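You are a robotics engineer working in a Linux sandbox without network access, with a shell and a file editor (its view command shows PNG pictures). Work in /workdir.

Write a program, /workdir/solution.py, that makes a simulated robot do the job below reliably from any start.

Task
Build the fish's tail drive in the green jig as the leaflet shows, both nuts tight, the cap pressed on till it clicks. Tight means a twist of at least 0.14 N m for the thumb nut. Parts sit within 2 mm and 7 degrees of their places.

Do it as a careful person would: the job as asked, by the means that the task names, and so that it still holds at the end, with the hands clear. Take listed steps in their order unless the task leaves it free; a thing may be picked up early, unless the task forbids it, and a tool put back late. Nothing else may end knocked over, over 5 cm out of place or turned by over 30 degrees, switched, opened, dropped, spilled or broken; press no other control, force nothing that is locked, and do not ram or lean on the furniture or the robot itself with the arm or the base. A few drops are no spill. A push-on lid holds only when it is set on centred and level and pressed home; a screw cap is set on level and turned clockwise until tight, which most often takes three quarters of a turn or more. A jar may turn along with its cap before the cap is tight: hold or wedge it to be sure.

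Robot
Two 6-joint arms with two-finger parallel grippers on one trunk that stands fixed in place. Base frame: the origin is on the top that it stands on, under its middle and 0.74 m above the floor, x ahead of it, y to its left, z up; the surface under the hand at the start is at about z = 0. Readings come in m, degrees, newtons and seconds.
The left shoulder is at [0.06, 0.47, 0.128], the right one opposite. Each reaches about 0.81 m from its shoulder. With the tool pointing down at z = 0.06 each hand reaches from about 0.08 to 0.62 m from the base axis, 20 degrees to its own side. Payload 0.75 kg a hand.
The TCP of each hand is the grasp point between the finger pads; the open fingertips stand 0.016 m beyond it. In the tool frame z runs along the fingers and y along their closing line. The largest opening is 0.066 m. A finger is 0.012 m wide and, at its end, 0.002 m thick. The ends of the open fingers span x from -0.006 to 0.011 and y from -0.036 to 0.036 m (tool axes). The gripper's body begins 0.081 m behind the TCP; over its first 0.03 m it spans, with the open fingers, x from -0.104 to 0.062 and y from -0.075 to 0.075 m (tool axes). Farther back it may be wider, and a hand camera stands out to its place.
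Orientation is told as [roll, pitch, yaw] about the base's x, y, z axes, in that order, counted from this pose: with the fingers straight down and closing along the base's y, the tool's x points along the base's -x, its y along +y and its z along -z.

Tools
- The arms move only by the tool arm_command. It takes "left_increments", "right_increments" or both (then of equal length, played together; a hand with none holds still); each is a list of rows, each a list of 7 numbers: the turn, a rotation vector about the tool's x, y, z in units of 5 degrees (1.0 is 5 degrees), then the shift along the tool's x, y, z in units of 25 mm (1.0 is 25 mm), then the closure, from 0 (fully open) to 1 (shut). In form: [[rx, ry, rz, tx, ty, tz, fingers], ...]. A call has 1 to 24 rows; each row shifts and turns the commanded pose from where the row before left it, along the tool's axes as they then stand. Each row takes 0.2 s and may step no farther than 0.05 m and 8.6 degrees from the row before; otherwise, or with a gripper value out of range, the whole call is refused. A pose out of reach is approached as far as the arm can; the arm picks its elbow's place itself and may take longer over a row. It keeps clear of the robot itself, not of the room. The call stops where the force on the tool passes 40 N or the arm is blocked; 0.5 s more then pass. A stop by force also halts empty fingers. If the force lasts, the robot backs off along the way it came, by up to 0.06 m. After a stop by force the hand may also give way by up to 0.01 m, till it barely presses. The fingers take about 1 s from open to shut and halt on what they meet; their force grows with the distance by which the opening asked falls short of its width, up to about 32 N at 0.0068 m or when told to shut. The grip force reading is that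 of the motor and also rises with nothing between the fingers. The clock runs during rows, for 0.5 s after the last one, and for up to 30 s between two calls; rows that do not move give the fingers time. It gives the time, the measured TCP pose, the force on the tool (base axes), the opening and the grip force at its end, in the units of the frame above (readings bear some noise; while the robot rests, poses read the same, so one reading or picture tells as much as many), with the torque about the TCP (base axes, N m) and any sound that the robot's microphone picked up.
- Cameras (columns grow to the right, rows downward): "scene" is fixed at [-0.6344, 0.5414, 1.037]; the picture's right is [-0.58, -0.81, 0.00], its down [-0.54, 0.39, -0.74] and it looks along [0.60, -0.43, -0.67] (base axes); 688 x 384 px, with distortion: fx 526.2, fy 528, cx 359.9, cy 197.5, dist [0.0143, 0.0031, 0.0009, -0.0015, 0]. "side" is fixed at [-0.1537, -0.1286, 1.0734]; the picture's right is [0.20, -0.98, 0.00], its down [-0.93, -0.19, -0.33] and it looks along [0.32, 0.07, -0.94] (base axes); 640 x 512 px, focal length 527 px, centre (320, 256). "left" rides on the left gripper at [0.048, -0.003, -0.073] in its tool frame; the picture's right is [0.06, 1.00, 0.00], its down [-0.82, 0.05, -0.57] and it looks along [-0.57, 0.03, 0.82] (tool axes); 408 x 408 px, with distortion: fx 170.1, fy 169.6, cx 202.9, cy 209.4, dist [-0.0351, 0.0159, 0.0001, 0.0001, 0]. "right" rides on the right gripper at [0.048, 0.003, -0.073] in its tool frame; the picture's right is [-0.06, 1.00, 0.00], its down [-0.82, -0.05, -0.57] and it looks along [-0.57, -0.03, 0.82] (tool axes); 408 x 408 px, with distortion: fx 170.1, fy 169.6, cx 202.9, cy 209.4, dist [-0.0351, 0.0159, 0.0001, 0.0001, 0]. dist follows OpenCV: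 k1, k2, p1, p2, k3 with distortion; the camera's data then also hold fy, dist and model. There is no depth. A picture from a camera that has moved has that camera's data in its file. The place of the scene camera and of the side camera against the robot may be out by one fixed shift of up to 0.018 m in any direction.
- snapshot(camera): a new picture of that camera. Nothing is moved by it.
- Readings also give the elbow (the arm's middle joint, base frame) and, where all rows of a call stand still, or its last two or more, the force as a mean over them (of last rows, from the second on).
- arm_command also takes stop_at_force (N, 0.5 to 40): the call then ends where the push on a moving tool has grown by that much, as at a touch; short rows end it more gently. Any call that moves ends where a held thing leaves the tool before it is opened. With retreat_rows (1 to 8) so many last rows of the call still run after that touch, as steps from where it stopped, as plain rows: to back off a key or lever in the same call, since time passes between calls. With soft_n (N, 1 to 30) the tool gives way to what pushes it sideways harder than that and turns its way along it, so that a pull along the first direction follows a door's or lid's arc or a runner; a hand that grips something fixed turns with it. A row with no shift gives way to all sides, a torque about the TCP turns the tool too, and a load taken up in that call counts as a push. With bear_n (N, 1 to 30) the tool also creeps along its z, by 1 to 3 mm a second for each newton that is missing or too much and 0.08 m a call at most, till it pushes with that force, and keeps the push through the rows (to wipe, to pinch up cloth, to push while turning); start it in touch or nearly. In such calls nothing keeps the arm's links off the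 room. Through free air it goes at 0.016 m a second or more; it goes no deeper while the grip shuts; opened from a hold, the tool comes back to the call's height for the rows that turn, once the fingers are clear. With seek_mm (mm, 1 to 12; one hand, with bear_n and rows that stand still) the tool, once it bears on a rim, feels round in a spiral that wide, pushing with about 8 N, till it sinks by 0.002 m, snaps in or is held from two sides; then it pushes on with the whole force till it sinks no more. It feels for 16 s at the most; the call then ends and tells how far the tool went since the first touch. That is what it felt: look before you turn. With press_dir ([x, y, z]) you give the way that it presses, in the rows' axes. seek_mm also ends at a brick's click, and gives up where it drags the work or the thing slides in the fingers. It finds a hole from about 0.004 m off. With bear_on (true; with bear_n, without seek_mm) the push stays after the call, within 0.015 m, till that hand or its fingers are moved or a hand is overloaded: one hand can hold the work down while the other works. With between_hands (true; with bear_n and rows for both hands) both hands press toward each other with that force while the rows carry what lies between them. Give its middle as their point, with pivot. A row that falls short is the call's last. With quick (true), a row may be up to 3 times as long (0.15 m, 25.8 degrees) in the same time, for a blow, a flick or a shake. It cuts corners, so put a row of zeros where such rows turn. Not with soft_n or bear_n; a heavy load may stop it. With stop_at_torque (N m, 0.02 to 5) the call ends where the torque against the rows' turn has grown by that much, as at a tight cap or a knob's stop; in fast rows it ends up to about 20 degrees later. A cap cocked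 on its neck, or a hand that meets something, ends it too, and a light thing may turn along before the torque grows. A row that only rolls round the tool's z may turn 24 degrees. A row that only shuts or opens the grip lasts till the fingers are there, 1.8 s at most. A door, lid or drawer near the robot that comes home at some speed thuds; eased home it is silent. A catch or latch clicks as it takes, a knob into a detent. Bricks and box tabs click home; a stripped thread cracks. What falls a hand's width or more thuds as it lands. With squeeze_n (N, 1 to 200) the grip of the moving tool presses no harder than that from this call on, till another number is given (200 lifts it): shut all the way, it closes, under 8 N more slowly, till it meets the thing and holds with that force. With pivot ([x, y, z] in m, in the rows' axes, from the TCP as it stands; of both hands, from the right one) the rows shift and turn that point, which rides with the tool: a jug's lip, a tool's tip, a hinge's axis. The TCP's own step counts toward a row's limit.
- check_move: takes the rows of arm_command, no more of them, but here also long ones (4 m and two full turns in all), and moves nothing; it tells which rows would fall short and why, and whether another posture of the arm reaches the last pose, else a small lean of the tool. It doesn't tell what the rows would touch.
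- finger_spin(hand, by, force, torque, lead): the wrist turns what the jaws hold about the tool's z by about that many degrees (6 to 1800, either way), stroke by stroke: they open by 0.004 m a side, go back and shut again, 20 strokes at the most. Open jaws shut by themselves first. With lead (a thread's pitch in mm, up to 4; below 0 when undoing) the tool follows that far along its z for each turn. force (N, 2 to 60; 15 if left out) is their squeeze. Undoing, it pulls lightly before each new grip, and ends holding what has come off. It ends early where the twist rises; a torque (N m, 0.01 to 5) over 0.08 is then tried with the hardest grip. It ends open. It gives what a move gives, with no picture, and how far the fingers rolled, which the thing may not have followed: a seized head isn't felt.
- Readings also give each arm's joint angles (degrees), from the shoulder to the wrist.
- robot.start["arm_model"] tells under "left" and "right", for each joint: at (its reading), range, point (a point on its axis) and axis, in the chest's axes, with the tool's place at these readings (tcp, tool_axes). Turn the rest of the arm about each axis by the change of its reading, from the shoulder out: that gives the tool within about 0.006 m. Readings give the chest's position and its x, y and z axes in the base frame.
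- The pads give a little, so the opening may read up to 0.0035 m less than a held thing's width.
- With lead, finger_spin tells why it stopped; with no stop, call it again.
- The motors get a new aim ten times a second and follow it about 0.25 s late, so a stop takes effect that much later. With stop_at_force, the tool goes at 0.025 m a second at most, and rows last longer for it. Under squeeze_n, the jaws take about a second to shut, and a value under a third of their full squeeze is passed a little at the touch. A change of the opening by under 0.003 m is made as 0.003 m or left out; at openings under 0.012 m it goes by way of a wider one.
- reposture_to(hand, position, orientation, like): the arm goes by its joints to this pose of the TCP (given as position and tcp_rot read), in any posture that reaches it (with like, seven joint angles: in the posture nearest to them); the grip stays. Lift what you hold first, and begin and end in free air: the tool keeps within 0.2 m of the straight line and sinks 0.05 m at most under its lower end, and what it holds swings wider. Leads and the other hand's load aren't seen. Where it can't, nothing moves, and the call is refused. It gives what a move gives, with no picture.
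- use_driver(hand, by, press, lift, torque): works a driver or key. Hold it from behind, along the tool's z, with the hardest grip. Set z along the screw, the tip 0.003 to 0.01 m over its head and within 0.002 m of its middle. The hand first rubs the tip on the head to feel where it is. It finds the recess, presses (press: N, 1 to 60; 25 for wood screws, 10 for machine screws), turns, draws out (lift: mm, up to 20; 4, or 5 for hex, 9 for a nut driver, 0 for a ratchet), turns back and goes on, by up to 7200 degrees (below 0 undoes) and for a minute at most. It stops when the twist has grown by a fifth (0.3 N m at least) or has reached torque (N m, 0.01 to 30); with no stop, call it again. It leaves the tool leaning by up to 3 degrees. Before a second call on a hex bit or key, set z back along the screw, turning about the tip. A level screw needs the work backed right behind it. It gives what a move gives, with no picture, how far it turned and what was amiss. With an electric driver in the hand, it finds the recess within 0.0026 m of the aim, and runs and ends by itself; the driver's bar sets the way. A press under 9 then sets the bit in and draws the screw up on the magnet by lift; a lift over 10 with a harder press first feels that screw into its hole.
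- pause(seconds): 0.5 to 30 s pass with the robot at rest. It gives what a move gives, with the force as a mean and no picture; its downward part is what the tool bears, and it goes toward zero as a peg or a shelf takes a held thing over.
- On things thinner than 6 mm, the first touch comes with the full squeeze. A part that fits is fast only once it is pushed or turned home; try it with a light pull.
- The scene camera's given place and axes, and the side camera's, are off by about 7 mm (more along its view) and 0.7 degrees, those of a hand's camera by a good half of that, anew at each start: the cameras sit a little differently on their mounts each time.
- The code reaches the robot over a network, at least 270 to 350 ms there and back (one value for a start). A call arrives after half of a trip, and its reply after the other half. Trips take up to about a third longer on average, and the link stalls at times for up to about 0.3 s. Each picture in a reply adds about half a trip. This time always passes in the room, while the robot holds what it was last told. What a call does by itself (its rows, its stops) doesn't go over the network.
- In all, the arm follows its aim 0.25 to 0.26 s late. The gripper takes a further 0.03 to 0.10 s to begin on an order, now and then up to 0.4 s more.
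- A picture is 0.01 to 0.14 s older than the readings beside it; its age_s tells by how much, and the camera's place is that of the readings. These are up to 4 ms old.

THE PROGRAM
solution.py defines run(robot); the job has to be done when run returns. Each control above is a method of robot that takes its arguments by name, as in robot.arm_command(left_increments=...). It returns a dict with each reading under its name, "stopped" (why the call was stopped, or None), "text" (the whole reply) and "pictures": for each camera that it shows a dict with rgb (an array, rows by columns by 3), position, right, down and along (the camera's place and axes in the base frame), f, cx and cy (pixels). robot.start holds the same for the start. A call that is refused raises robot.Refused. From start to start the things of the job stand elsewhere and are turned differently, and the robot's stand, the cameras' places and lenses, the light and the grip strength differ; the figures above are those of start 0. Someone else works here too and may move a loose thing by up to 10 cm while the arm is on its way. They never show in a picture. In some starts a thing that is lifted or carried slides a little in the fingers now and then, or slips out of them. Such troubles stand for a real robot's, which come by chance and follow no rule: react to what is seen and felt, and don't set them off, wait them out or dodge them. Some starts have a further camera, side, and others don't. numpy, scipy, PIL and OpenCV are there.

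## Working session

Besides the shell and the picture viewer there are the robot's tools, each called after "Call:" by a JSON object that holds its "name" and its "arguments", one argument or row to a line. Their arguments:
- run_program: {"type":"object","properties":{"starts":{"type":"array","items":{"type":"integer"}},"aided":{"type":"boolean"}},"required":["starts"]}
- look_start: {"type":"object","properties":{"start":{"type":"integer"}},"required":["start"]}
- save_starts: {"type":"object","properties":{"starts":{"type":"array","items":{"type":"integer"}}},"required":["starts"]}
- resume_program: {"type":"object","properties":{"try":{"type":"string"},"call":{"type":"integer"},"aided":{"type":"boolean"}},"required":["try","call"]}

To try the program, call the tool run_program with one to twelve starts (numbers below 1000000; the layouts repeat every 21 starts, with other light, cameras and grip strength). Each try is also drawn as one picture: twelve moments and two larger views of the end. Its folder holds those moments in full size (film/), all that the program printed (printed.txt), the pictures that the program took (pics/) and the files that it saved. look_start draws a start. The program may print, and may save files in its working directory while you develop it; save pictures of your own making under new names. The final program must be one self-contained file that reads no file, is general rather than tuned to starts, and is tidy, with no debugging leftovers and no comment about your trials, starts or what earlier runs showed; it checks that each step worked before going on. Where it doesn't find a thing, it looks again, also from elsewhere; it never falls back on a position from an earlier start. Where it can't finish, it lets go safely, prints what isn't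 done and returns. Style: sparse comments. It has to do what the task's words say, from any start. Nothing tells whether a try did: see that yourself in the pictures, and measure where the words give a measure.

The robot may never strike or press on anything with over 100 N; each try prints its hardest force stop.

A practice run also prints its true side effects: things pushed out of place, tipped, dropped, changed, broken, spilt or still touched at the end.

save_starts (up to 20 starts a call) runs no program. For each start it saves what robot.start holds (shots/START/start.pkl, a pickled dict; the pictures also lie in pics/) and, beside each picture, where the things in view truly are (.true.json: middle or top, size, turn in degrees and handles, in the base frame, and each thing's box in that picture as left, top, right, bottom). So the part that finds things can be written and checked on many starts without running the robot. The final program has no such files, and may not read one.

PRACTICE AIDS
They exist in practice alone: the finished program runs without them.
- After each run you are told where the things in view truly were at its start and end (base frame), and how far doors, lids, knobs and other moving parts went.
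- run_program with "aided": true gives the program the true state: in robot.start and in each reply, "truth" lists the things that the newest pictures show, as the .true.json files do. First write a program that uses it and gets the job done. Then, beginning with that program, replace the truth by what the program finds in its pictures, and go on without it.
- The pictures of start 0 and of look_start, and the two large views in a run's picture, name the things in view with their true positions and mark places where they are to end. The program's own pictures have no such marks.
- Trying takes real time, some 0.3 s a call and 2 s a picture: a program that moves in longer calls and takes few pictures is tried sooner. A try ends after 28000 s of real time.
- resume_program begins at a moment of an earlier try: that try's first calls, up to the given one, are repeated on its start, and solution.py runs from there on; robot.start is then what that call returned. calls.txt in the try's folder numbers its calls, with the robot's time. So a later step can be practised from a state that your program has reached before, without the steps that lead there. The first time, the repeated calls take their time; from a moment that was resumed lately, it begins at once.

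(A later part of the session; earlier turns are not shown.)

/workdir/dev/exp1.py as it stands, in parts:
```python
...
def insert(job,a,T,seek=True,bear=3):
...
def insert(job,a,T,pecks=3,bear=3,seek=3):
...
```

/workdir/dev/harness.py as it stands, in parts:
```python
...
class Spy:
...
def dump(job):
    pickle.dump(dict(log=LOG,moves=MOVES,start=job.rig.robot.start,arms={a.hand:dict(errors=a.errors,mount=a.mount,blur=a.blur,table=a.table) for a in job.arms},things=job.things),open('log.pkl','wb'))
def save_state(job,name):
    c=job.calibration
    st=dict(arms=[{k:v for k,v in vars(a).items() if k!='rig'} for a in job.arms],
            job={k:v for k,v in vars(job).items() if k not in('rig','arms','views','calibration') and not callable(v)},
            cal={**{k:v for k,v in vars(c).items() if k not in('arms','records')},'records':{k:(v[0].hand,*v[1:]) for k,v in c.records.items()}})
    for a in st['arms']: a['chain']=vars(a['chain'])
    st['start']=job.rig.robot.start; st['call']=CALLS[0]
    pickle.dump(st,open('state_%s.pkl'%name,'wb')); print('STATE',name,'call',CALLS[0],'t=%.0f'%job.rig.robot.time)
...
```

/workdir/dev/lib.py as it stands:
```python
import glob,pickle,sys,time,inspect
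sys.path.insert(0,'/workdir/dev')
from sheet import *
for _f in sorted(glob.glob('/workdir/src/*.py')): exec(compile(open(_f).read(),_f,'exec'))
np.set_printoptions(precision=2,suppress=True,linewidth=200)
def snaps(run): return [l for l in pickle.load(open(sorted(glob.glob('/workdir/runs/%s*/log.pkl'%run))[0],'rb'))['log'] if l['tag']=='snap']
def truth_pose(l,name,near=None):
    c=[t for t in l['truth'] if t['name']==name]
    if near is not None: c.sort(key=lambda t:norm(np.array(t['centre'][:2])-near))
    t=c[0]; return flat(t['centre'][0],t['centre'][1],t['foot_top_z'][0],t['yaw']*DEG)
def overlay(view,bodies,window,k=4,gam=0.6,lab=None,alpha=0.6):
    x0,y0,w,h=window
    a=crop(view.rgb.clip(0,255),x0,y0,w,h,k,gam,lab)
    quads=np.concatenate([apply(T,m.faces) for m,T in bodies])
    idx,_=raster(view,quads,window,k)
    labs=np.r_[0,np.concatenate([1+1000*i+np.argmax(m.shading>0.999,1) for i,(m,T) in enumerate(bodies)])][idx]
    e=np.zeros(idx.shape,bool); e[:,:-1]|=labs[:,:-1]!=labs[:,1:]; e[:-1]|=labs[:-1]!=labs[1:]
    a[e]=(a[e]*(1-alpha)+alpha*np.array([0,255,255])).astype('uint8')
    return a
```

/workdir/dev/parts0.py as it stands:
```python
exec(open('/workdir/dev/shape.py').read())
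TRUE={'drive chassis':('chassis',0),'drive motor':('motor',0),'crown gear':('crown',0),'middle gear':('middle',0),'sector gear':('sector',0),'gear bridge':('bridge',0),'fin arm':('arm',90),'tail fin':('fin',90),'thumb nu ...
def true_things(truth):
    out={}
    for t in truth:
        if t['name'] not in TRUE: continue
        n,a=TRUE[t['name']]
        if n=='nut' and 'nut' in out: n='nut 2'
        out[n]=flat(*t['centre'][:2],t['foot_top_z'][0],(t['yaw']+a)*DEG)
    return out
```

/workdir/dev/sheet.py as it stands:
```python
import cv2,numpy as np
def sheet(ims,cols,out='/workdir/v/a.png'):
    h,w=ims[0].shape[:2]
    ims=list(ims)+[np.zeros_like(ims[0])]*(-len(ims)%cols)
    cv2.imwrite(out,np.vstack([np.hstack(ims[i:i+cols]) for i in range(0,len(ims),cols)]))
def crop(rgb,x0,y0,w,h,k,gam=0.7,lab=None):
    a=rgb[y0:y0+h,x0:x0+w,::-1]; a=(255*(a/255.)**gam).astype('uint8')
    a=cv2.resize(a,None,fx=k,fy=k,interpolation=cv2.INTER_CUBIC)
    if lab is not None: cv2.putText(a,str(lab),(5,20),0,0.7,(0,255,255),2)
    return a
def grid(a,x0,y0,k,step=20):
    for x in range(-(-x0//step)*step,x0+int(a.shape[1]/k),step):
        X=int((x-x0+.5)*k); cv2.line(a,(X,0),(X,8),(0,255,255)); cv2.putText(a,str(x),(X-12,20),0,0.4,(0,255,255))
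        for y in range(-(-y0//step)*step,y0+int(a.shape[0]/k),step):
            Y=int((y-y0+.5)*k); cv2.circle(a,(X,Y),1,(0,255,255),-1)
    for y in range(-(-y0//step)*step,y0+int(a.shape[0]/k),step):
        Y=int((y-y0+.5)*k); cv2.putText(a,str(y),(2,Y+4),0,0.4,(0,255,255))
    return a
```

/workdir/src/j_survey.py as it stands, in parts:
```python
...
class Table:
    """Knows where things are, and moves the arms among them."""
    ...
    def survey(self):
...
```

Call:
{"name": "resume_program", "arguments": {
  "try": "044_start46",
  "call": 440,
  "aided": true
}}

```text
start 46: the program ran to its end; ended at 1029 s after 25 calls; force stops 0; side effects: none; picture: runs/046_start46/film.png
truly, at the start (base frame, m): drive chassis middle [0.125, 0.258, 0.024], turned -125.0 degrees; drive motor middle [0.349, 0.408, 0.008], turned 70.0 degrees; crown gear middle [0.225, 0.255, 0.008], turned 63.0 degrees; middle gear middle [0.216, 0.433, 0.008], turned 66.0 degrees; sector gear middle [0.338, 0.046, 0.017], turned -20.0 degrees; gear bridge middle [0.03, -0.198, 0.015], turned -123.0 degrees; fin arm middle [0.247, -0.109, 0.011], turned 71.0 degrees; tail fin middle [0.19, -0.265, 0.095], turned 29.0 degrees; thumb nut middle [0.254, 0.013, 0.008], turned -12.0 degrees; thumb nut middle [0.33, -0.194, 0.008], turned -132.0 degrees; shaft cap middle [0.068, -0.343, 0.007], turned 45.0 degrees; leaflet middle [0.494, 0.081, 0.133], turned -95.0 degrees; fin stand middle [0.19, -0.265, 0.012], turned -61.0 degrees; bridge rest middle [0.029, -0.2, 0.006], turned -123.0 degrees
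truly, at the end (base frame, m): drive chassis middle [0.165, 0.051, 0.034], turned -90.0 degrees; drive motor middle [0.166, 0.091, 0.022], turned -90.0 degrees; crown gear middle [0.165, 0.063, 0.022], turned 32.0 degrees; middle gear middle [0.165, 0.043, 0.03], turned -24.0 degrees; gear bridge middle [0.166, 0.05, 0.042], turned -90.0 degrees; fin arm middle [0.165, 0.016, 0.058], turned 90.0 degrees; tail fin middle [0.165, 0.016, 0.137], turned -91.0 degrees; thumb nut middle [0.254, 0.013, 0.008], turned -12.0 degrees; thumb nut middle [0.165, -0.02, 0.053], turned -108.0 degrees; shaft cap middle [0.165, 0.016, 0.062], turned -46.0 degrees; bridge rest middle [0.029, -0.2, 0.006], turned -123.0 degrees; leaflet middle [0.494, 0.081, 0.133], turned -95.0 degrees; fin stand middle [0.19, -0.264, 0.012], turned -61.0 degrees
 loose fin pic 0 share 0.56 moved [-0.64  0.34  0.24  0.18  0.2   0.11]
 loose fin pic 1 share 0.45 moved [-0.43 -1.01  0.15 -0.31  0.32  0.02]
 at grasp, miss [-0.25  0.26  0.19  0.04  0.09  0.06]
 loose fin pic 2 share 0.38 moved [ 0.51 -0.05  0.23  0.03  0.03 -0.11]
   truth tail fin [0.19, -0.265, 0.095] 29.0 0 [0.012, 0.177]
   truth fin stand [0.19, -0.265, 0.012] -61.0 0 [0.0, 0.024]
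 miss [-0.45  0.73  0.42  0.04  0.09 -0.05]
0.0022 32.7
 held fin pic 3 share 0.33 change [ 1.1  -0.57 -0.25 -0.23 -0.64  0.3 ] sd [0.47 0.15 0.76 0.07 0.23 0.06] gap 2.2 0.3810471758162688 in tool [  1.37  -0.31 103.74] tilt 0.7
   truth tail fin [0.19, -0.265, 0.095] 29.0 0 [0.012, 0.177]
   truth fin stand [0.19, -0.265, 0.012] -61.0 0 [0.0, 0.024]
 held fin pic 4 share 0.38 change [ 0.43 -0.14 -0.83 -0.02 -1.37  0.09] sd [0.47 0.13 0.77 0.07 0.26 0.06] gap 2.2 0.33378025006597145 in tool [  0.93  -0.45 104.57] tilt 1.9
   truth tail fin [0.19, -0.265, 0.119] 29.0 0 [0.036, 0.202]
   truth fin stand [0.19, -0.264, 0.012] -61.0 0 [0.0, 0.024]
 work fin pic 5 shares [0.52 0.77 0.81] tool [ 0.79 -0.57 -1.29 -0.14 -0.22 -0.01] held [-0.36  0.1  -0.94  0.3  -0.19 -0.04] chassis [-0.77 -0.23  0.   -0.04  0.    0.03]
 hover miss [-0.3  -1.2  21.16  0.49 -0.33 -0.01]
   truth fin arm [0.165, 0.016, 0.058] 90.0 0 [0.047, 0.069]
   truth tail fin [0.169, 0.015, 0.161] -90.0 3 [0.073, 0.248]
STATE finhover call 456 t=1008
  above [-0.74  0.08 18.52] [ 0.09 -0.02  0.1 ]
  above [-0.13  0.11 15.21] [-0.1   0.08  0.03]
  entry [1.2  0.01 9.33] [2.3 4.7 0.7]
  down  [ 0.86 -0.06 -1.59] [-0.1 -3.1 -3.1]
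True
 work fin pic 6 shares [0.53 0.72 0.77] tool [ 1.16 -0.93 -1.05 -0.27 -0.41 -0.02] held [ 0.07 -0.03 -0.68  0.02  0.04 -0.03] chassis [-0.88 -0.25 -0.   -0.09 -0.04 -0.1 ]
   truth drive chassis [0.165, 0.051, 0.034] -90.0 0 [0.01, 0.057]
   truth fin arm [0.166, 0.016, 0.058] 90.0 3 [0.045, 0.072]
   truth tail fin [0.17, 0.017, 0.138] -91.0 3 [0.05, 0.225]
   truth drive chassis [0.165, 0.051, 0.034] -90.0 0 [0.01, 0.057]
   truth fin arm [0.165, 0.016, 0.058] 90.0 0 [0.047, 0.069]
   truth tail fin [0.165, 0.016, 0.137] -91.0 0 [0.055, 0.22]
```

```bash
cd /workdir; head -22 runs/046_start46/printed.txt | cut -c1-260; python -c "
import sys; sys.path.insert(0,'dev')
from sheet import *
import glob
f=sorted(glob.glob('runs/046_start46/ov_*.jpg')); print(f)
sheet([cv2.imread(x)[:,230:580] for x in [f[0],f[2],f[4],f[5]]],4,'v/a.jpg')"
```

```text
 loose fin pic 0 share 0.56 moved [-0.64  0.34  0.24  0.18  0.2   0.11]
 loose fin pic 1 share 0.45 moved [-0.43 -1.01  0.15 -0.31  0.32  0.02]
 at grasp, miss [-0.25  0.26  0.19  0.04  0.09  0.06]
 loose fin pic 2 share 0.38 moved [ 0.51 -0.05  0.23  0.03  0.03 -0.11]
   truth tail fin [0.19, -0.265, 0.095] 29.0 0 [0.012, 0.177]
   truth fin stand [0.19, -0.265, 0.012] -61.0 0 [0.0, 0.024]
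 miss [-0.45  0.73  0.42  0.04  0.09 -0.05]
0.0022 32.7
 held fin pic 3 share 0.33 change [ 1.1  -0.57 -0.25 -0.23 -0.64  0.3 ] sd [0.47 0.15 0.76 0.07 0.23 0.06] gap 2.2 0.3810471758162688 in tool [  1.37  -0.31 103.74] tilt 0.7
   truth tail fin [0.19, -0.265, 0.095] 29.0 0 [0.012, 0.177]
   truth fin stand [0.19, -0.265, 0.012] -61.0 0 [0.0, 0.024]
 held fin pic 4 share 0.38 change [ 0.43 -0.14 -0.83 -0.02 -1.37  0.09] sd [0.47 0.13 0.77 0.07 0.26 0.06] gap 2.2 0.33378025006597145 in tool [  0.93  -0.45 104.57] tilt 1.9
   truth tail fin [0.19, -0.265, 0.119] 29.0 0 [0.036, 0.202]
   truth fin stand [0.19, -0.264, 0.012] -61.0 0 [0.0, 0.024]
 work fin pic 5 shares [0.52 0.77 0.81] tool [ 0.79 -0.57 -1.29 -0.14 -0.22 -0.01] held [-0.36  0.1  -0.94  0.3  -0.19 -0.04] chassis [-0.77 -0.23  0.   -0.04  0.    0.03]
 hover miss [-0.3  -1.2  21.16  0.49 -0.33 -0.01]
   truth fin arm [0.165, 0.016, 0.058] 90.0 0 [0.047, 0.069]
   truth tail fin [0.169, 0.015, 0.161] -90.0 3 [0.073, 0.248]
STATE finhover call 456 t=1008
  above [-0.74  0.08 18.52] [ 0.09 -0.02  0.1 ]
  above [-0.13  0.11 15.21] [-0.1   0.08  0.03]
  entry [1.2  0.01 9.33] [2.3 4.7 0.7]
['runs/046_start46/ov_000.jpg', 'runs/046_start46/ov_001.jpg', 'runs/046_start46/ov_002.jpg', 'runs/046_start46/ov_003.jpg', 'runs/046_start46/ov_004.jpg', 'runs/046_start46/ov_005.jpg', 'runs/046_start46/ov_006.jpg']
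```

View /workdir/v/a.jpg

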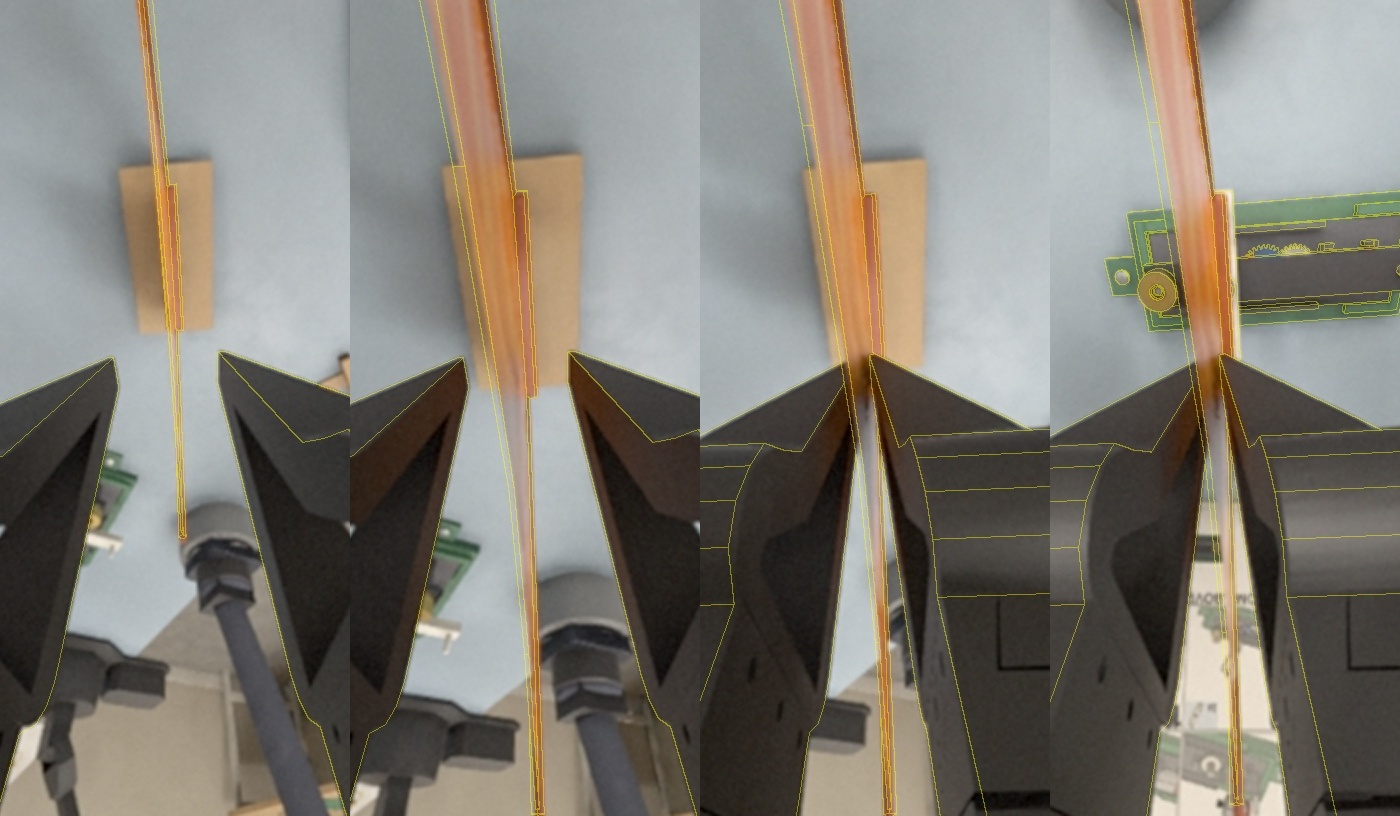

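```bash
cd /workdir; cat > solution.py <<'EOF'
exec(open('/workdir/dev/harness.py').read())
def run(robot):
    job=Table(Spy(robot))
    try:
        job.survey(); save_state(job,'survey')
    finally: dump(job)
EOF
df -h /workdir | tail -1; du -sh runs
```

```text
/dev/vda        252G  2.5G   79G   4% /
920M	runs
```

Call:
{"name": "run_program", "arguments": {
  "starts": [105,106,107,108,109,110,111,112,113,114,115],
  "aided": true
}}

```text
start 105: the program ran to its end; ended at 76 s after 30 calls; force stops 0; side effects: none; picture: runs/047_start105/film.png
truly, at the start (base frame, m): drive chassis middle [0.263, 0.366, 0.024], turned 28.0 degrees; drive motor middle [0.198, 0.101, 0.008], turned 156.0 degrees; crown gear middle [0.142, 0.118, 0.008], turned 126.0 degrees; middle gear middle [0.042, 0.198, 0.008], turned -156.0 degrees; sector gear middle [0.249, 0.045, 0.017], turned 57.0 degrees; gear bridge middle [0.101, -0.248, 0.015], turned -75.0 degrees; fin arm middle [0.222, -0.462, 0.011], turned 128.0 degrees; tail fin middle [0.297, -0.343, 0.095], turned 1.0 degrees; thumb nut middle [0.2, -0.234, 0.008], turned 122.0 degrees; thumb nut middle [0.275, -0.065, 0.008], turned 89.0 degrees; shaft cap middle [0.207, -0.402, 0.007], turned -83.0 degrees; leaflet middle [0.459, -0.049, 0.133], turned -81.0 degrees; fin stand middle [0.297, -0.343, 0.012], turned -89.0 degrees; bridge rest middle [0.102, -0.251, 0.006], turned -75.0 degrees
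truly, at the end (base frame, m): drive chassis middle [0.263, 0.366, 0.024], turned 28.0 degrees; drive motor middle [0.198, 0.101, 0.008], turned 156.0 degrees; crown gear middle [0.142, 0.118, 0.008], turned 126.0 degrees; middle gear middle [0.042, 0.198, 0.008], turned -156.0 degrees; sector gear middle [0.249, 0.045, 0.017], turned 57.0 degrees; gear bridge middle [0.101, -0.248, 0.015], turned -75.0 degrees; fin arm middle [0.222, -0.462, 0.011], turned 128.0 degrees; tail fin middle [0.297, -0.343, 0.095], turned 1.0 degrees; thumb nut middle [0.2, -0.234, 0.008], turned 122.0 degrees; thumb nut middle [0.275, -0.065, 0.008], turned 89.0 degrees; shaft cap middle [0.207, -0.402, 0.007], turned -83.0 degrees; fin stand middle [0.297, -0.343, 0.012], turned -89.0 degrees; leaflet middle [0.459, -0.049, 0.133], turned -81.0 degrees; bridge rest middle [0.102, -0.251, 0.006], turned -75.0 degrees
STATE survey call 30 t=76

start 106: the program ran to its end; ended at 75 s after 30 calls; force stops 0; side effects: none; picture: runs/047_start106/film.png
truly, at the start (base frame, m): drive chassis middle [0.229, 0.339, 0.024], turned 146.0 degrees; drive motor middle [0.005, 0.16, 0.008], turned 12.0 degrees; crown gear middle [0.259, 0.222, 0.008], turned -55.0 degrees; middle gear middle [0.203, 0.192, 0.008], turned -95.0 degrees; sector gear middle [0.234, 0.087, 0.017], turned -70.0 degrees; gear bridge middle [0.038, -0.235, 0.015], turned -104.0 degrees; fin arm middle [0.201, -0.144, 0.011], turned 87.0 degrees; tail fin middle [0.279, -0.271, 0.095], turned 0.0 degrees; thumb nut middle [0.246, -0.021, 0.008], turned -5.0 degrees; thumb nut middle [0.111, -0.34, 0.008], turned 176.0 degrees; shaft cap middle [0.319, -0.03, 0.007], turned -48.0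 degrees; leaflet middle [0.483, 0.177, 0.133], turned -79.0 degrees; fin stand middle [0.279, -0.271, 0.012], turned -90.0 degrees; bridge rest middle [0.037, -0.237, 0.006], turned -104.0 degrees
truly, at the end (base frame, m): drive chassis middle [0.229, 0.339, 0.024], turned 146.0 degrees; drive motor middle [0.005, 0.16, 0.008], turned 12.0 degrees; crown gear middle [0.259, 0.222, 0.008], turned -55.0 degrees; middle gear middle [0.203, 0.192, 0.008], turned -95.0 degrees; sector gear middle [0.234, 0.087, 0.017], turned -70.0 degrees; gear bridge middle [0.038, -0.235, 0.015], turned -104.0 degrees; fin arm middle [0.201, -0.144, 0.011], turned 87.0 degrees; tail fin middle [0.279, -0.271, 0.095], turned 0.0 degrees; thumb nut middle [0.246, -0.021, 0.008], turned -5.0 degrees; thumb nut middle [0.111, -0.34, 0.008], turned 176.0 degrees; shaft cap middle [0.319, -0.03, 0.007], turned -48.0 degrees; leaflet middle [0.483, 0.177, 0.133], turned -79.0 degrees; fin stand middle [0.279, -0.271, 0.012], turned -90.0 degrees; bridge rest middle [0.037, -0.237, 0.006], turned -104.0 degrees
STATE survey call 30 t=74

start 107: the program ran to its end; ended at 74 s after 30 calls; force stops 0; side effects: none; picture: runs/047_start107/film.png
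truly, at the start (base frame, m): drive chassis middle [0.292, 0.372, 0.024], turned 19.0 degrees; drive motor middle [0.196, 0.179, 0.008], turned -72.0 degrees; crown gear middle [0.038, 0.09, 0.008], turned -39.0 degrees; middle gear middle [0.113, 0.172, 0.008], turned 141.0 degrees; sector gear middle [0.263, -0.14, 0.017], turned 98.0 degrees; gear bridge middle [0.002, -0.216, 0.015], turned -78.0 degrees; fin arm middle [0.264, 0.017, 0.011], turned -3.0 degrees; tail fin middle [0.148, -0.242, 0.095], turned 18.0 degrees; thumb nut middle [0.094, -0.007, 0.008], turned -92.0 degrees; thumb nut middle [0.268, -0.073, 0.008], turned 16.0 degrees; shaft cap middle [0.066, -0.342, 0.007], turned 153.0 degrees; leaflet middle [0.427, -0.016, 0.133], turned -86.0 degrees; fin stand middle [0.148, -0.242, 0.012], turned -72.0 degrees; bridge rest middle [0.002, -0.218, 0.006], turned -78.0 degrees
truly, at the end (base frame, m): drive chassis middle [0.292, 0.372, 0.024], turned 19.0 degrees; drive motor middle [0.196, 0.179, 0.008], turned -72.0 degrees; crown gear middle [0.038, 0.09, 0.008], turned -39.0 degrees; middle gear middle [0.113, 0.172, 0.008], turned 141.0 degrees; sector gear middle [0.263, -0.14, 0.017], turned 98.0 degrees; gear bridge middle [0.002, -0.216, 0.015], turned -78.0 degrees; fin arm middle [0.264, 0.017, 0.011], turned -3.0 degrees; tail fin middle [0.148, -0.242, 0.095], turned 18.0 degrees; thumb nut middle [0.094, -0.007, 0.008], turned -92.0 degrees; thumb nut middle [0.268, -0.073, 0.008], turned 16.0 degrees; shaft cap middle [0.066, -0.342, 0.007], turned 153.0 degrees; leaflet middle [0.427, -0.016, 0.133], turned -86.0 degrees; fin stand middle [0.148, -0.242, 0.012], turned -72.0 degrees; bridge rest middle [0.002, -0.218,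 0.006], turned -78.0 degrees
STATE survey call 30 t=74

start 108: the program ran to its end; ended at 75 s after 30 calls; force stops 0; side effects: none; picture: runs/047_start108/film.png
truly, at the start (base frame, m): drive chassis middle [0.202, 0.313, 0.024], turned -125.0 degrees; drive motor middle [0.071, 0.202, 0.008], turned -109.0 degrees; crown gear middle [0.012, 0.121, 0.008], turned 119.0 degrees; middle gear middle [0.238, 0.078, 0.008], turned 25.0 degrees; sector gear middle [0.069, 0.316, 0.017], turned -67.0 degrees; gear bridge middle [0.027, -0.177, 0.015], turned -96.0 degrees; fin arm middle [0.219, -0.195, 0.011], turned 88.0 degrees; tail fin middle [0.172, -0.326, 0.095], turned 30.0 degrees; thumb nut middle [0.266, -0.057, 0.008], turned -135.0 degrees; thumb nut middle [0.213, -0.132, 0.008], turned 48.0 degrees; shaft cap middle [0.071, 0.019, 0.007], turned -161.0 degrees; fin stand middle [0.172, -0.326, 0.012], turned -60.0 degrees; leaflet middle [0.504, 0.065, 0.133], turned -89.0 degrees
truly, at the end (base frame, m): drive chassis middle [0.202, 0.313, 0.024], turned -125.0 degrees; drive motor middle [0.071, 0.202, 0.008], turned -109.0 degrees; crown gear middle [0.012, 0.121, 0.008], turned 119.0 degrees; middle gear middle [0.238, 0.078, 0.008], turned 25.0 degrees; sector gear middle [0.069, 0.316, 0.017], turned -67.0 degrees; gear bridge middle [0.027, -0.177, 0.015], turned -96.0 degrees; fin arm middle [0.219, -0.195, 0.011], turned 88.0 degrees; tail fin middle [0.172, -0.326, 0.095], turned 30.0 degrees; thumb nut middle [0.266, -0.057, 0.008], turned -135.0 degrees; thumb nut middle [0.213, -0.132, 0.008], turned 48.0 degrees; shaft cap middle [0.071, 0.019, 0.007], turned -161.0 degrees; leaflet middle [0.504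, 0.065, 0.133], turned -89.0 degrees; fin stand middle [0.172, -0.326, 0.012], turned -60.0 degrees
STATE survey call 30 t=74

start 109: the program ran to its end; ended at 75 s after 30 calls; force stops 0; side effects: none; picture: runs/047_start109/film.png
truly, at the start (base frame, m): drive chassis middle [0.125, 0.258, 0.024], turned -125.0 degrees; drive motor middle [0.349, 0.408, 0.008], turned 70.0 degrees; crown gear middle [0.225, 0.255, 0.008], turned 63.0 degrees; middle gear middle [0.216, 0.433, 0.008], turned 66.0 degrees; sector gear middle [0.338, 0.046, 0.017], turned -20.0 degrees; gear bridge middle [0.03, -0.198, 0.015], turned -123.0 degrees; fin arm middle [0.247, -0.109, 0.011], turned 71.0 degrees; tail fin middle [0.19, -0.265, 0.095], turned 29.0 degrees; thumb nut middle [0.254, 0.013, 0.008], turned -12.0 degrees; thumb nut middle [0.33, -0.194, 0.008], turned -132.0 degrees; shaft cap middle [0.068, -0.343, 0.007], turned 45.0 degrees; leaflet middle [0.494, 0.081, 0.133], turned -95.0 degrees; fin stand middle [0.19, -0.265, 0.012], turned -61.0 degrees; bridge rest middle [0.029, -0.2, 0.006], turned -123.0 degrees
truly, at the end (base frame, m): drive chassis middle [0.125, 0.258, 0.024], turned -125.0 degrees; drive motor middle [0.349, 0.408, 0.008], turned 70.0 degrees; crown gear middle [0.225, 0.255, 0.008], turned 63.0 degrees; middle gear middle [0.216, 0.433, 0.008], turned 66.0 degrees; sector gear middle [0.338, 0.046, 0.017], turned -20.0 degrees; gear bridge middle [0.03, -0.198, 0.015], turned -123.0 degrees; fin arm middle [0.247, -0.109, 0.011], turned 71.0 degrees; tail fin middle [0.19, -0.265, 0.095], turned 29.0 degrees; thumb nut middle [0.254, 0.013, 0.008], turned -12.0 degrees; thumb nut middle [0.33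, -0.194, 0.008], turned -132.0 degrees; shaft cap middle [0.068, -0.343, 0.007], turned 45.0 degrees; leaflet middle [0.494, 0.081, 0.133], turned -95.0 degrees; fin stand middle [0.19, -0.265, 0.012], turned -61.0 degrees; bridge rest middle [0.029, -0.2, 0.006], turned -123.0 degrees
STATE survey call 30 t=74

start 110: the program ran to its end; ended at 76 s after 30 calls; force stops 0; side effects: none; picture: runs/047_start110/film.png
truly, at the start (base frame, m): drive chassis middle [0.252, 0.068, 0.024], turned -77.0 degrees; drive motor middle [0.21, 0.411, 0.008], turned -108.0 degrees; crown gear middle [0.234, 0.186, 0.008], turned 100.0 degrees; middle gear middle [0.108, 0.345, 0.008], turned -16.0 degrees; sector gear middle [0.343, 0.296, 0.017], turned -140.0 degrees; gear bridge middle [0.055, -0.138, 0.015], turned -84.0 degrees; fin arm middle [0.073, -0.287, 0.011], turned 19.0 degrees; tail fin middle [0.251, -0.203, 0.095], turned -8.0 degrees; thumb nut middle [0.174, -0.24, 0.008], turned -8.0 degrees; thumb nut middle [0.252, -0.055, 0.008], turned -40.0 degrees; shaft cap middle [0.12, -0.297, 0.007], turned -65.0 degrees; leaflet middle [0.416, 0.017, 0.133], turned -90.0 degrees; fin stand middle [0.251, -0.203, 0.012], turned -98.0 degrees; bridge rest middle [0.055, -0.141, 0.006], turned -84.0 degrees
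truly, at the end (base frame, m): drive chassis middle [0.252, 0.068, 0.024], turned -77.0 degrees; drive motor middle [0.21, 0.411, 0.008], turned -108.0 degrees; crown gear middle [0.234, 0.186, 0.008], turned 100.0 degrees; middle gear middle [0.108, 0.345, 0.008], turned -16.0 degrees; sector gear middle [0.343, 0.296, 0.017], turned -140.0 degrees; gear bridge middle [0.055, -0.138, 0.015], turned -84.0 degrees; fin arm middle [0.073, -0.287, 0.011], turned 19.0 degrees; tail fin middle [0.251, -0.203, 0.095], turned -8.0 degrees; thumb nut middle [0.174, -0.24, 0.008], turned -8.0 degrees; thumb nut middle [0.252, -0.055, 0.008], turned -40.0 degrees; shaft cap middle [0.12, -0.297, 0.007], turned -65.0 degrees; leaflet middle [0.416, 0.017, 0.133], turned -90.0 degrees; fin stand middle [0.251, -0.203, 0.012], turned -98.0 degrees; bridge rest middle [0.055, -0.141, 0.006], turned -84.0 degrees
STATE survey call 30 t=75

start 111: the program ran to its end; ended at 75 s after 30 calls; force stops 0; side effects: none; picture: runs/047_start111/film.png
truly, at the start (base frame, m): drive chassis middle [0.279, 0.104, 0.024], turned -50.0 degrees; drive motor middle [0.197, 0.405, 0.008], turned -97.0 degrees; crown gear middle [0.27, 0.239, 0.008], turned 151.0 degrees; middle gear middle [0.1, 0.183, 0.008], turned -54.0 degrees; sector gear middle [0.275, -0.021, 0.017], turned 50.0 degrees; gear bridge middle [0.093, -0.124, 0.015], turned -69.0 degrees; fin arm middle [0.101, -0.297, 0.011], turned 6.0 degrees; tail fin middle [0.21, -0.261, 0.095], turned 7.0 degrees; thumb nut middle [0.018, -0.16, 0.008], turned -25.0 degrees; thumb nut middle [0.058, -0.284, 0.008], turned -6.0 degrees; shaft cap middle [0.267, -0.136, 0.007], turned -153.0 degrees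; leaflet middle [0.494, 0.012, 0.133], turned -98.0 degrees; fin stand middle [0.21, -0.261, 0.012], turned -83.0 degrees; bridge rest middle [0.094, -0.126, 0.006], turned -69.0 degrees
truly, at the end (base frame, m): drive chassis middle [0.279, 0.104, 0.024], turned -50.0 degrees; drive motor middle [0.197, 0.405, 0.008], turned -97.0 degrees; crown gear middle [0.27, 0.239, 0.008], turned 151.0 degrees; middle gear middle [0.1, 0.183, 0.008], turned -54.0 degrees; sector gear middle [0.275, -0.021, 0.017], turned 50.0 degrees; gear bridge middle [0.093, -0.124, 0.015], turned -69.0 degrees; fin arm middle [0.101, -0.297, 0.011], turned 6.0 degrees; tail fin middle [0.21, -0.261, 0.095], turned 7.0 degrees; thumb nut middle [0.018, -0.16, 0.008], turned -25.0 degrees; thumb nut middle [0.058, -0.284, 0.008], turned -6.0 degrees; shaft cap middle [0.267, -0.136, 0.007], turned -153.0 degrees; leaflet middle [0.494, 0.012, 0.133], turned -98.0 degrees; fin stand middle [0.21, -0.261, 0.012], turned -83.0 degrees; bridge rest middle [0.094, -0.126, 0.006], turned -69.0 degrees
STATE survey call 30 t=74

start 112: the program ran to its end; ended at 76 s after 30 calls; force stops 0; side effects: none; picture: runs/047_start112/film.png
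truly, at the start (base frame, m): drive chassis middle [0.067, 0.201, 0.024], turned 91.0 degrees; drive motor middle [0.162, 0.193, 0.008], turned -61.0 degrees; crown gear middle [0.076, 0.066, 0.008], turned -150.0 degrees; middle gear middle [0.168, 0.317, 0.008], turned 74.0 degrees; sector gear middle [0.148, 0.112, 0.017], turned -108.0 degrees; gear bridge middle [0.026, -0.281, 0.015], turned -92.0 degrees; fin arm middle [0.009, -0.116, 0.011], turned -93.0 degrees; tail fin middle [0.359, -0.245, 0.095], turned 32.0 degrees; thumb nut middle [0.202, -0.334, 0.008], turned -97.0 degrees; thumb nut middle [0.268, -0.046, 0.008], turned 72.0 degrees; shaft cap middle [0.301, -0.382, 0.007], turned -116.0 degrees; leaflet middle [0.468, 0.1, 0.133], turned -78.0 degrees; fin stand middle [0.359, -0.245, 0.012], turned -58.0 degrees; bridge rest middle [0.026, -0.284, 0.006], turned -92.0 degrees
truly, at the end (base frame, m): drive chassis middle [0.067, 0.201, 0.024], turned 91.0 degrees; drive motor middle [0.162, 0.193, 0.008], turned -61.0 degrees; crown gear middle [0.076, 0.066, 0.008], turned -150.0 degrees; middle gear middle [0.168, 0.317, 0.008], turned 74.0 degrees; sector gear middle [0.148, 0.112, 0.017], turned -108.0 degrees; gear bridge middle [0.026, -0.281, 0.015], turned -92.0 degrees; fin arm middle [0.009, -0.116, 0.011], turned -93.0 degrees; tail fin middle [0.359, -0.245, 0.095], turned 32.0 degrees; thumb nut middle [0.202, -0.334, 0.008], turned -97.0 degrees; thumb nut middle [0.268, -0.046, 0.008], turned 72.0 degrees; shaft cap middle [0.301, -0.382, 0.007], turned -116.0 degrees; leaflet middle [0.468, 0.1, 0.133], turned -78.0 degrees; fin stand middle [0.359, -0.245, 0.012], turned -58.0 degrees; bridge rest middle [0.026, -0.284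, 0.006], turned -92.0 degrees
STATE survey call 30 t=76

start 113: the program ran to its end; ended at 74 s after 30 calls; force stops 0; side effects: none; picture: runs/047_start113/film.png
truly, at the start (base frame, m): drive chassis middle [0.214, -0.387, 0.024], turned -107.0 degrees; drive motor middle [0.295, -0.153, 0.008], turned -59.0 degrees; crown gear middle [0.064, -0.237, 0.008], turned 69.0 degrees; middle gear middle [0.252, -0.217, 0.008], turned 158.0 degrees; sector gear middle [0.119, -0.336, 0.017], turned 146.0 degrees; gear bridge middle [0.263, 0.184, 0.015], turned 60.0 degrees; fin arm middle [0.03, -0.135, 0.011], turned 54.0 degrees; tail fin middle [-0.03, 0.267, 0.095], turned 167.0 degrees; thumb nut middle [0.074, 0.086, 0.008], turned -179.0 degrees; thumb nut middle [-0.046, 0.14, 0.008], turned 26.0 degrees; shaft cap middle [0.023, 0.122, 0.007], turned -164.0 degrees; bridge rest middle [0.264, 0.186, 0.006], turned 60.0 degrees
truly, at the end (base frame, m): drive chassis middle [0.214, -0.387, 0.024], turned -107.0 degrees; drive motor middle [0.295, -0.153, 0.008], turned -59.0 degrees; crown gear middle [0.064, -0.237, 0.008], turned 69.0 degrees; middle gear middle [0.252, -0.217, 0.008], turned 158.0 degrees; sector gear middle [0.119, -0.336, 0.017], turned 146.0 degrees; gear bridge middle [0.263, 0.184, 0.015], turned 60.0 degrees; fin arm middle [0.03, -0.135, 0.011], turned 54.0 degrees; tail fin middle [-0.03, 0.267, 0.095], turned 167.0 degrees; thumb nut middle [0.074, 0.086, 0.008], turned -179.0 degrees; thumb nut middle [-0.046, 0.14, 0.008], turned 26.0 degrees; shaft cap middle [0.023, 0.122, 0.007], turned -164.0 degrees; bridge rest middle [0.264, 0.186, 0.006], turned 60.0 degrees; fin stand middle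 [-0.03, 0.267, 0.012], turned 77.0 degrees
STATE survey call 30 t=73

start 114: the program ran to its end; ended at 72 s after 30 calls; force stops 0; side effects: none; picture: runs/047_start114/film.png
truly, at the start (base frame, m): drive chassis middle [0.011, 0.259, 0.024], turned 99.0 degrees; drive motor middle [0.173, 0.194, 0.008], turned -137.0 degrees; crown gear middle [0.208, 0.345, 0.008], turned 92.0 degrees; middle gear middle [0.236, 0.418, 0.008], turned 39.0 degrees; sector gear middle [0.264, 0.269, 0.017], turned -104.0 degrees; gear bridge middle [-0.04, -0.185, 0.015], turned -67.0 degrees; fin arm middle [0.232, 0.039, 0.011], turned 142.0 degrees; tail fin middle [0.228, -0.157, 0.095], turned 40.0 degrees; thumb nut middle [0.038, -0.265, 0.008], turned -167.0 degrees; thumb nut middle [0.096, -0.27, 0.008], turned 74.0 degrees; shaft cap middle [0.061, -0.311, 0.007], turned -19.0 degrees; leaflet middle [0.452, 0.016, 0.133], turned -89.0 degrees; fin stand middle [0.228, -0.157, 0.012], turned -50.0 degrees; bridge rest middle [-0.039, -0.187, 0.006], turned -67.0 degrees
truly, at the end (base frame, m): drive chassis middle [0.011, 0.259, 0.024], turned 99.0 degrees; drive motor middle [0.173, 0.194, 0.008], turned -137.0 degrees; crown gear middle [0.208, 0.345, 0.008], turned 92.0 degrees; middle gear middle [0.236, 0.418, 0.008], turned 39.0 degrees; sector gear middle [0.264, 0.269, 0.017], turned -104.0 degrees; gear bridge middle [-0.04, -0.185, 0.015], turned -67.0 degrees; fin arm middle [0.232, 0.039, 0.011], turned 142.0 degrees; tail fin middle [0.228, -0.157, 0.095], turned 40.0 degrees; thumb nut middle [0.038, -0.265, 0.008], turned -167.0 degrees; thumb nut middle [0.096, -0.27, 0.008], turned 74.0 degrees; shaft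 cap middle [0.061, -0.311, 0.007], turned -19.0 degrees; leaflet middle [0.452, 0.016, 0.133], turned -89.0 degrees; fin stand middle [0.228, -0.157, 0.012], turned -50.0 degrees
STATE survey call 30 t=71

start 115: the program ran to its end; ended at 76 s after 30 calls; force stops 0; side effects: none; picture: runs/047_start115/film.png
truly, at the start (base frame, m): drive chassis middle [0.076, 0.243, 0.024], turned 18.0 degrees; drive motor middle [0.304, -0.04, 0.008], turned -43.0 degrees; crown gear middle [0.184, 0.331, 0.008], turned 154.0 degrees; middle gear middle [0.047, 0.077, 0.008], turned -111.0 degrees; sector gear middle [0.246, -0.099, 0.017], turned 14.0 degrees; gear bridge middle [0.032, -0.215, 0.015], turned -108.0 degrees; fin arm middle [0.152, -0.27, 0.011], turned 31.0 degrees; tail fin middle [0.277, -0.314, 0.095], turned -4.0 degrees; thumb nut middle [0.146, -0.179, 0.008], turned 49.0 degrees; thumb nut middle [0.035, -0.343, 0.008], turned 173.0 degrees; shaft cap middle [0.322, -0.409, 0.007], turned 113.0 degrees; leaflet middle [0.51, -0.066, 0.133], turned -96.0 degrees; fin stand middle [0.277, -0.314, 0.012], turned -94.0 degrees; bridge rest middle [0.031, -0.217, 0.006], turned -108.0 degrees
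truly, at the end (base frame, m): drive chassis middle [0.076, 0.243, 0.024], turned 18.0 degrees; drive motor middle [0.304, -0.04, 0.008], turned -43.0 degrees; crown gear middle [0.184, 0.331, 0.008], turned 154.0 degrees; middle gear middle [0.047, 0.077, 0.008], turned -111.0 degrees; sector gear middle [0.246, -0.099, 0.017], turned 14.0 degrees; gear bridge middle [0.032, -0.215, 0.015], turned -108.0 degrees; fin arm middle [0.152, -0.27, 0.011], turned 31.0 degrees; tail fin middle [0.277, -0.314, 0.095], turned -4.0 degrees; thumb nut middle [0.146, -0.179, 0.008], turned 49.0 degrees; thumb nut middle [0.035, -0.343, 0.008], turned 173.0 degrees; shaft cap middle [0.322, -0.409, 0.007], turned 113.0 degrees; fin stand middle [0.277, -0.314, 0.012], turned -94.0 degrees; leaflet middle [0.51, -0.066, 0.133], turned -96.0 degrees; bridge rest middle [0.031, -0.217, 0.006], turned -108.0 degrees
STATE survey call 30 t=75
```

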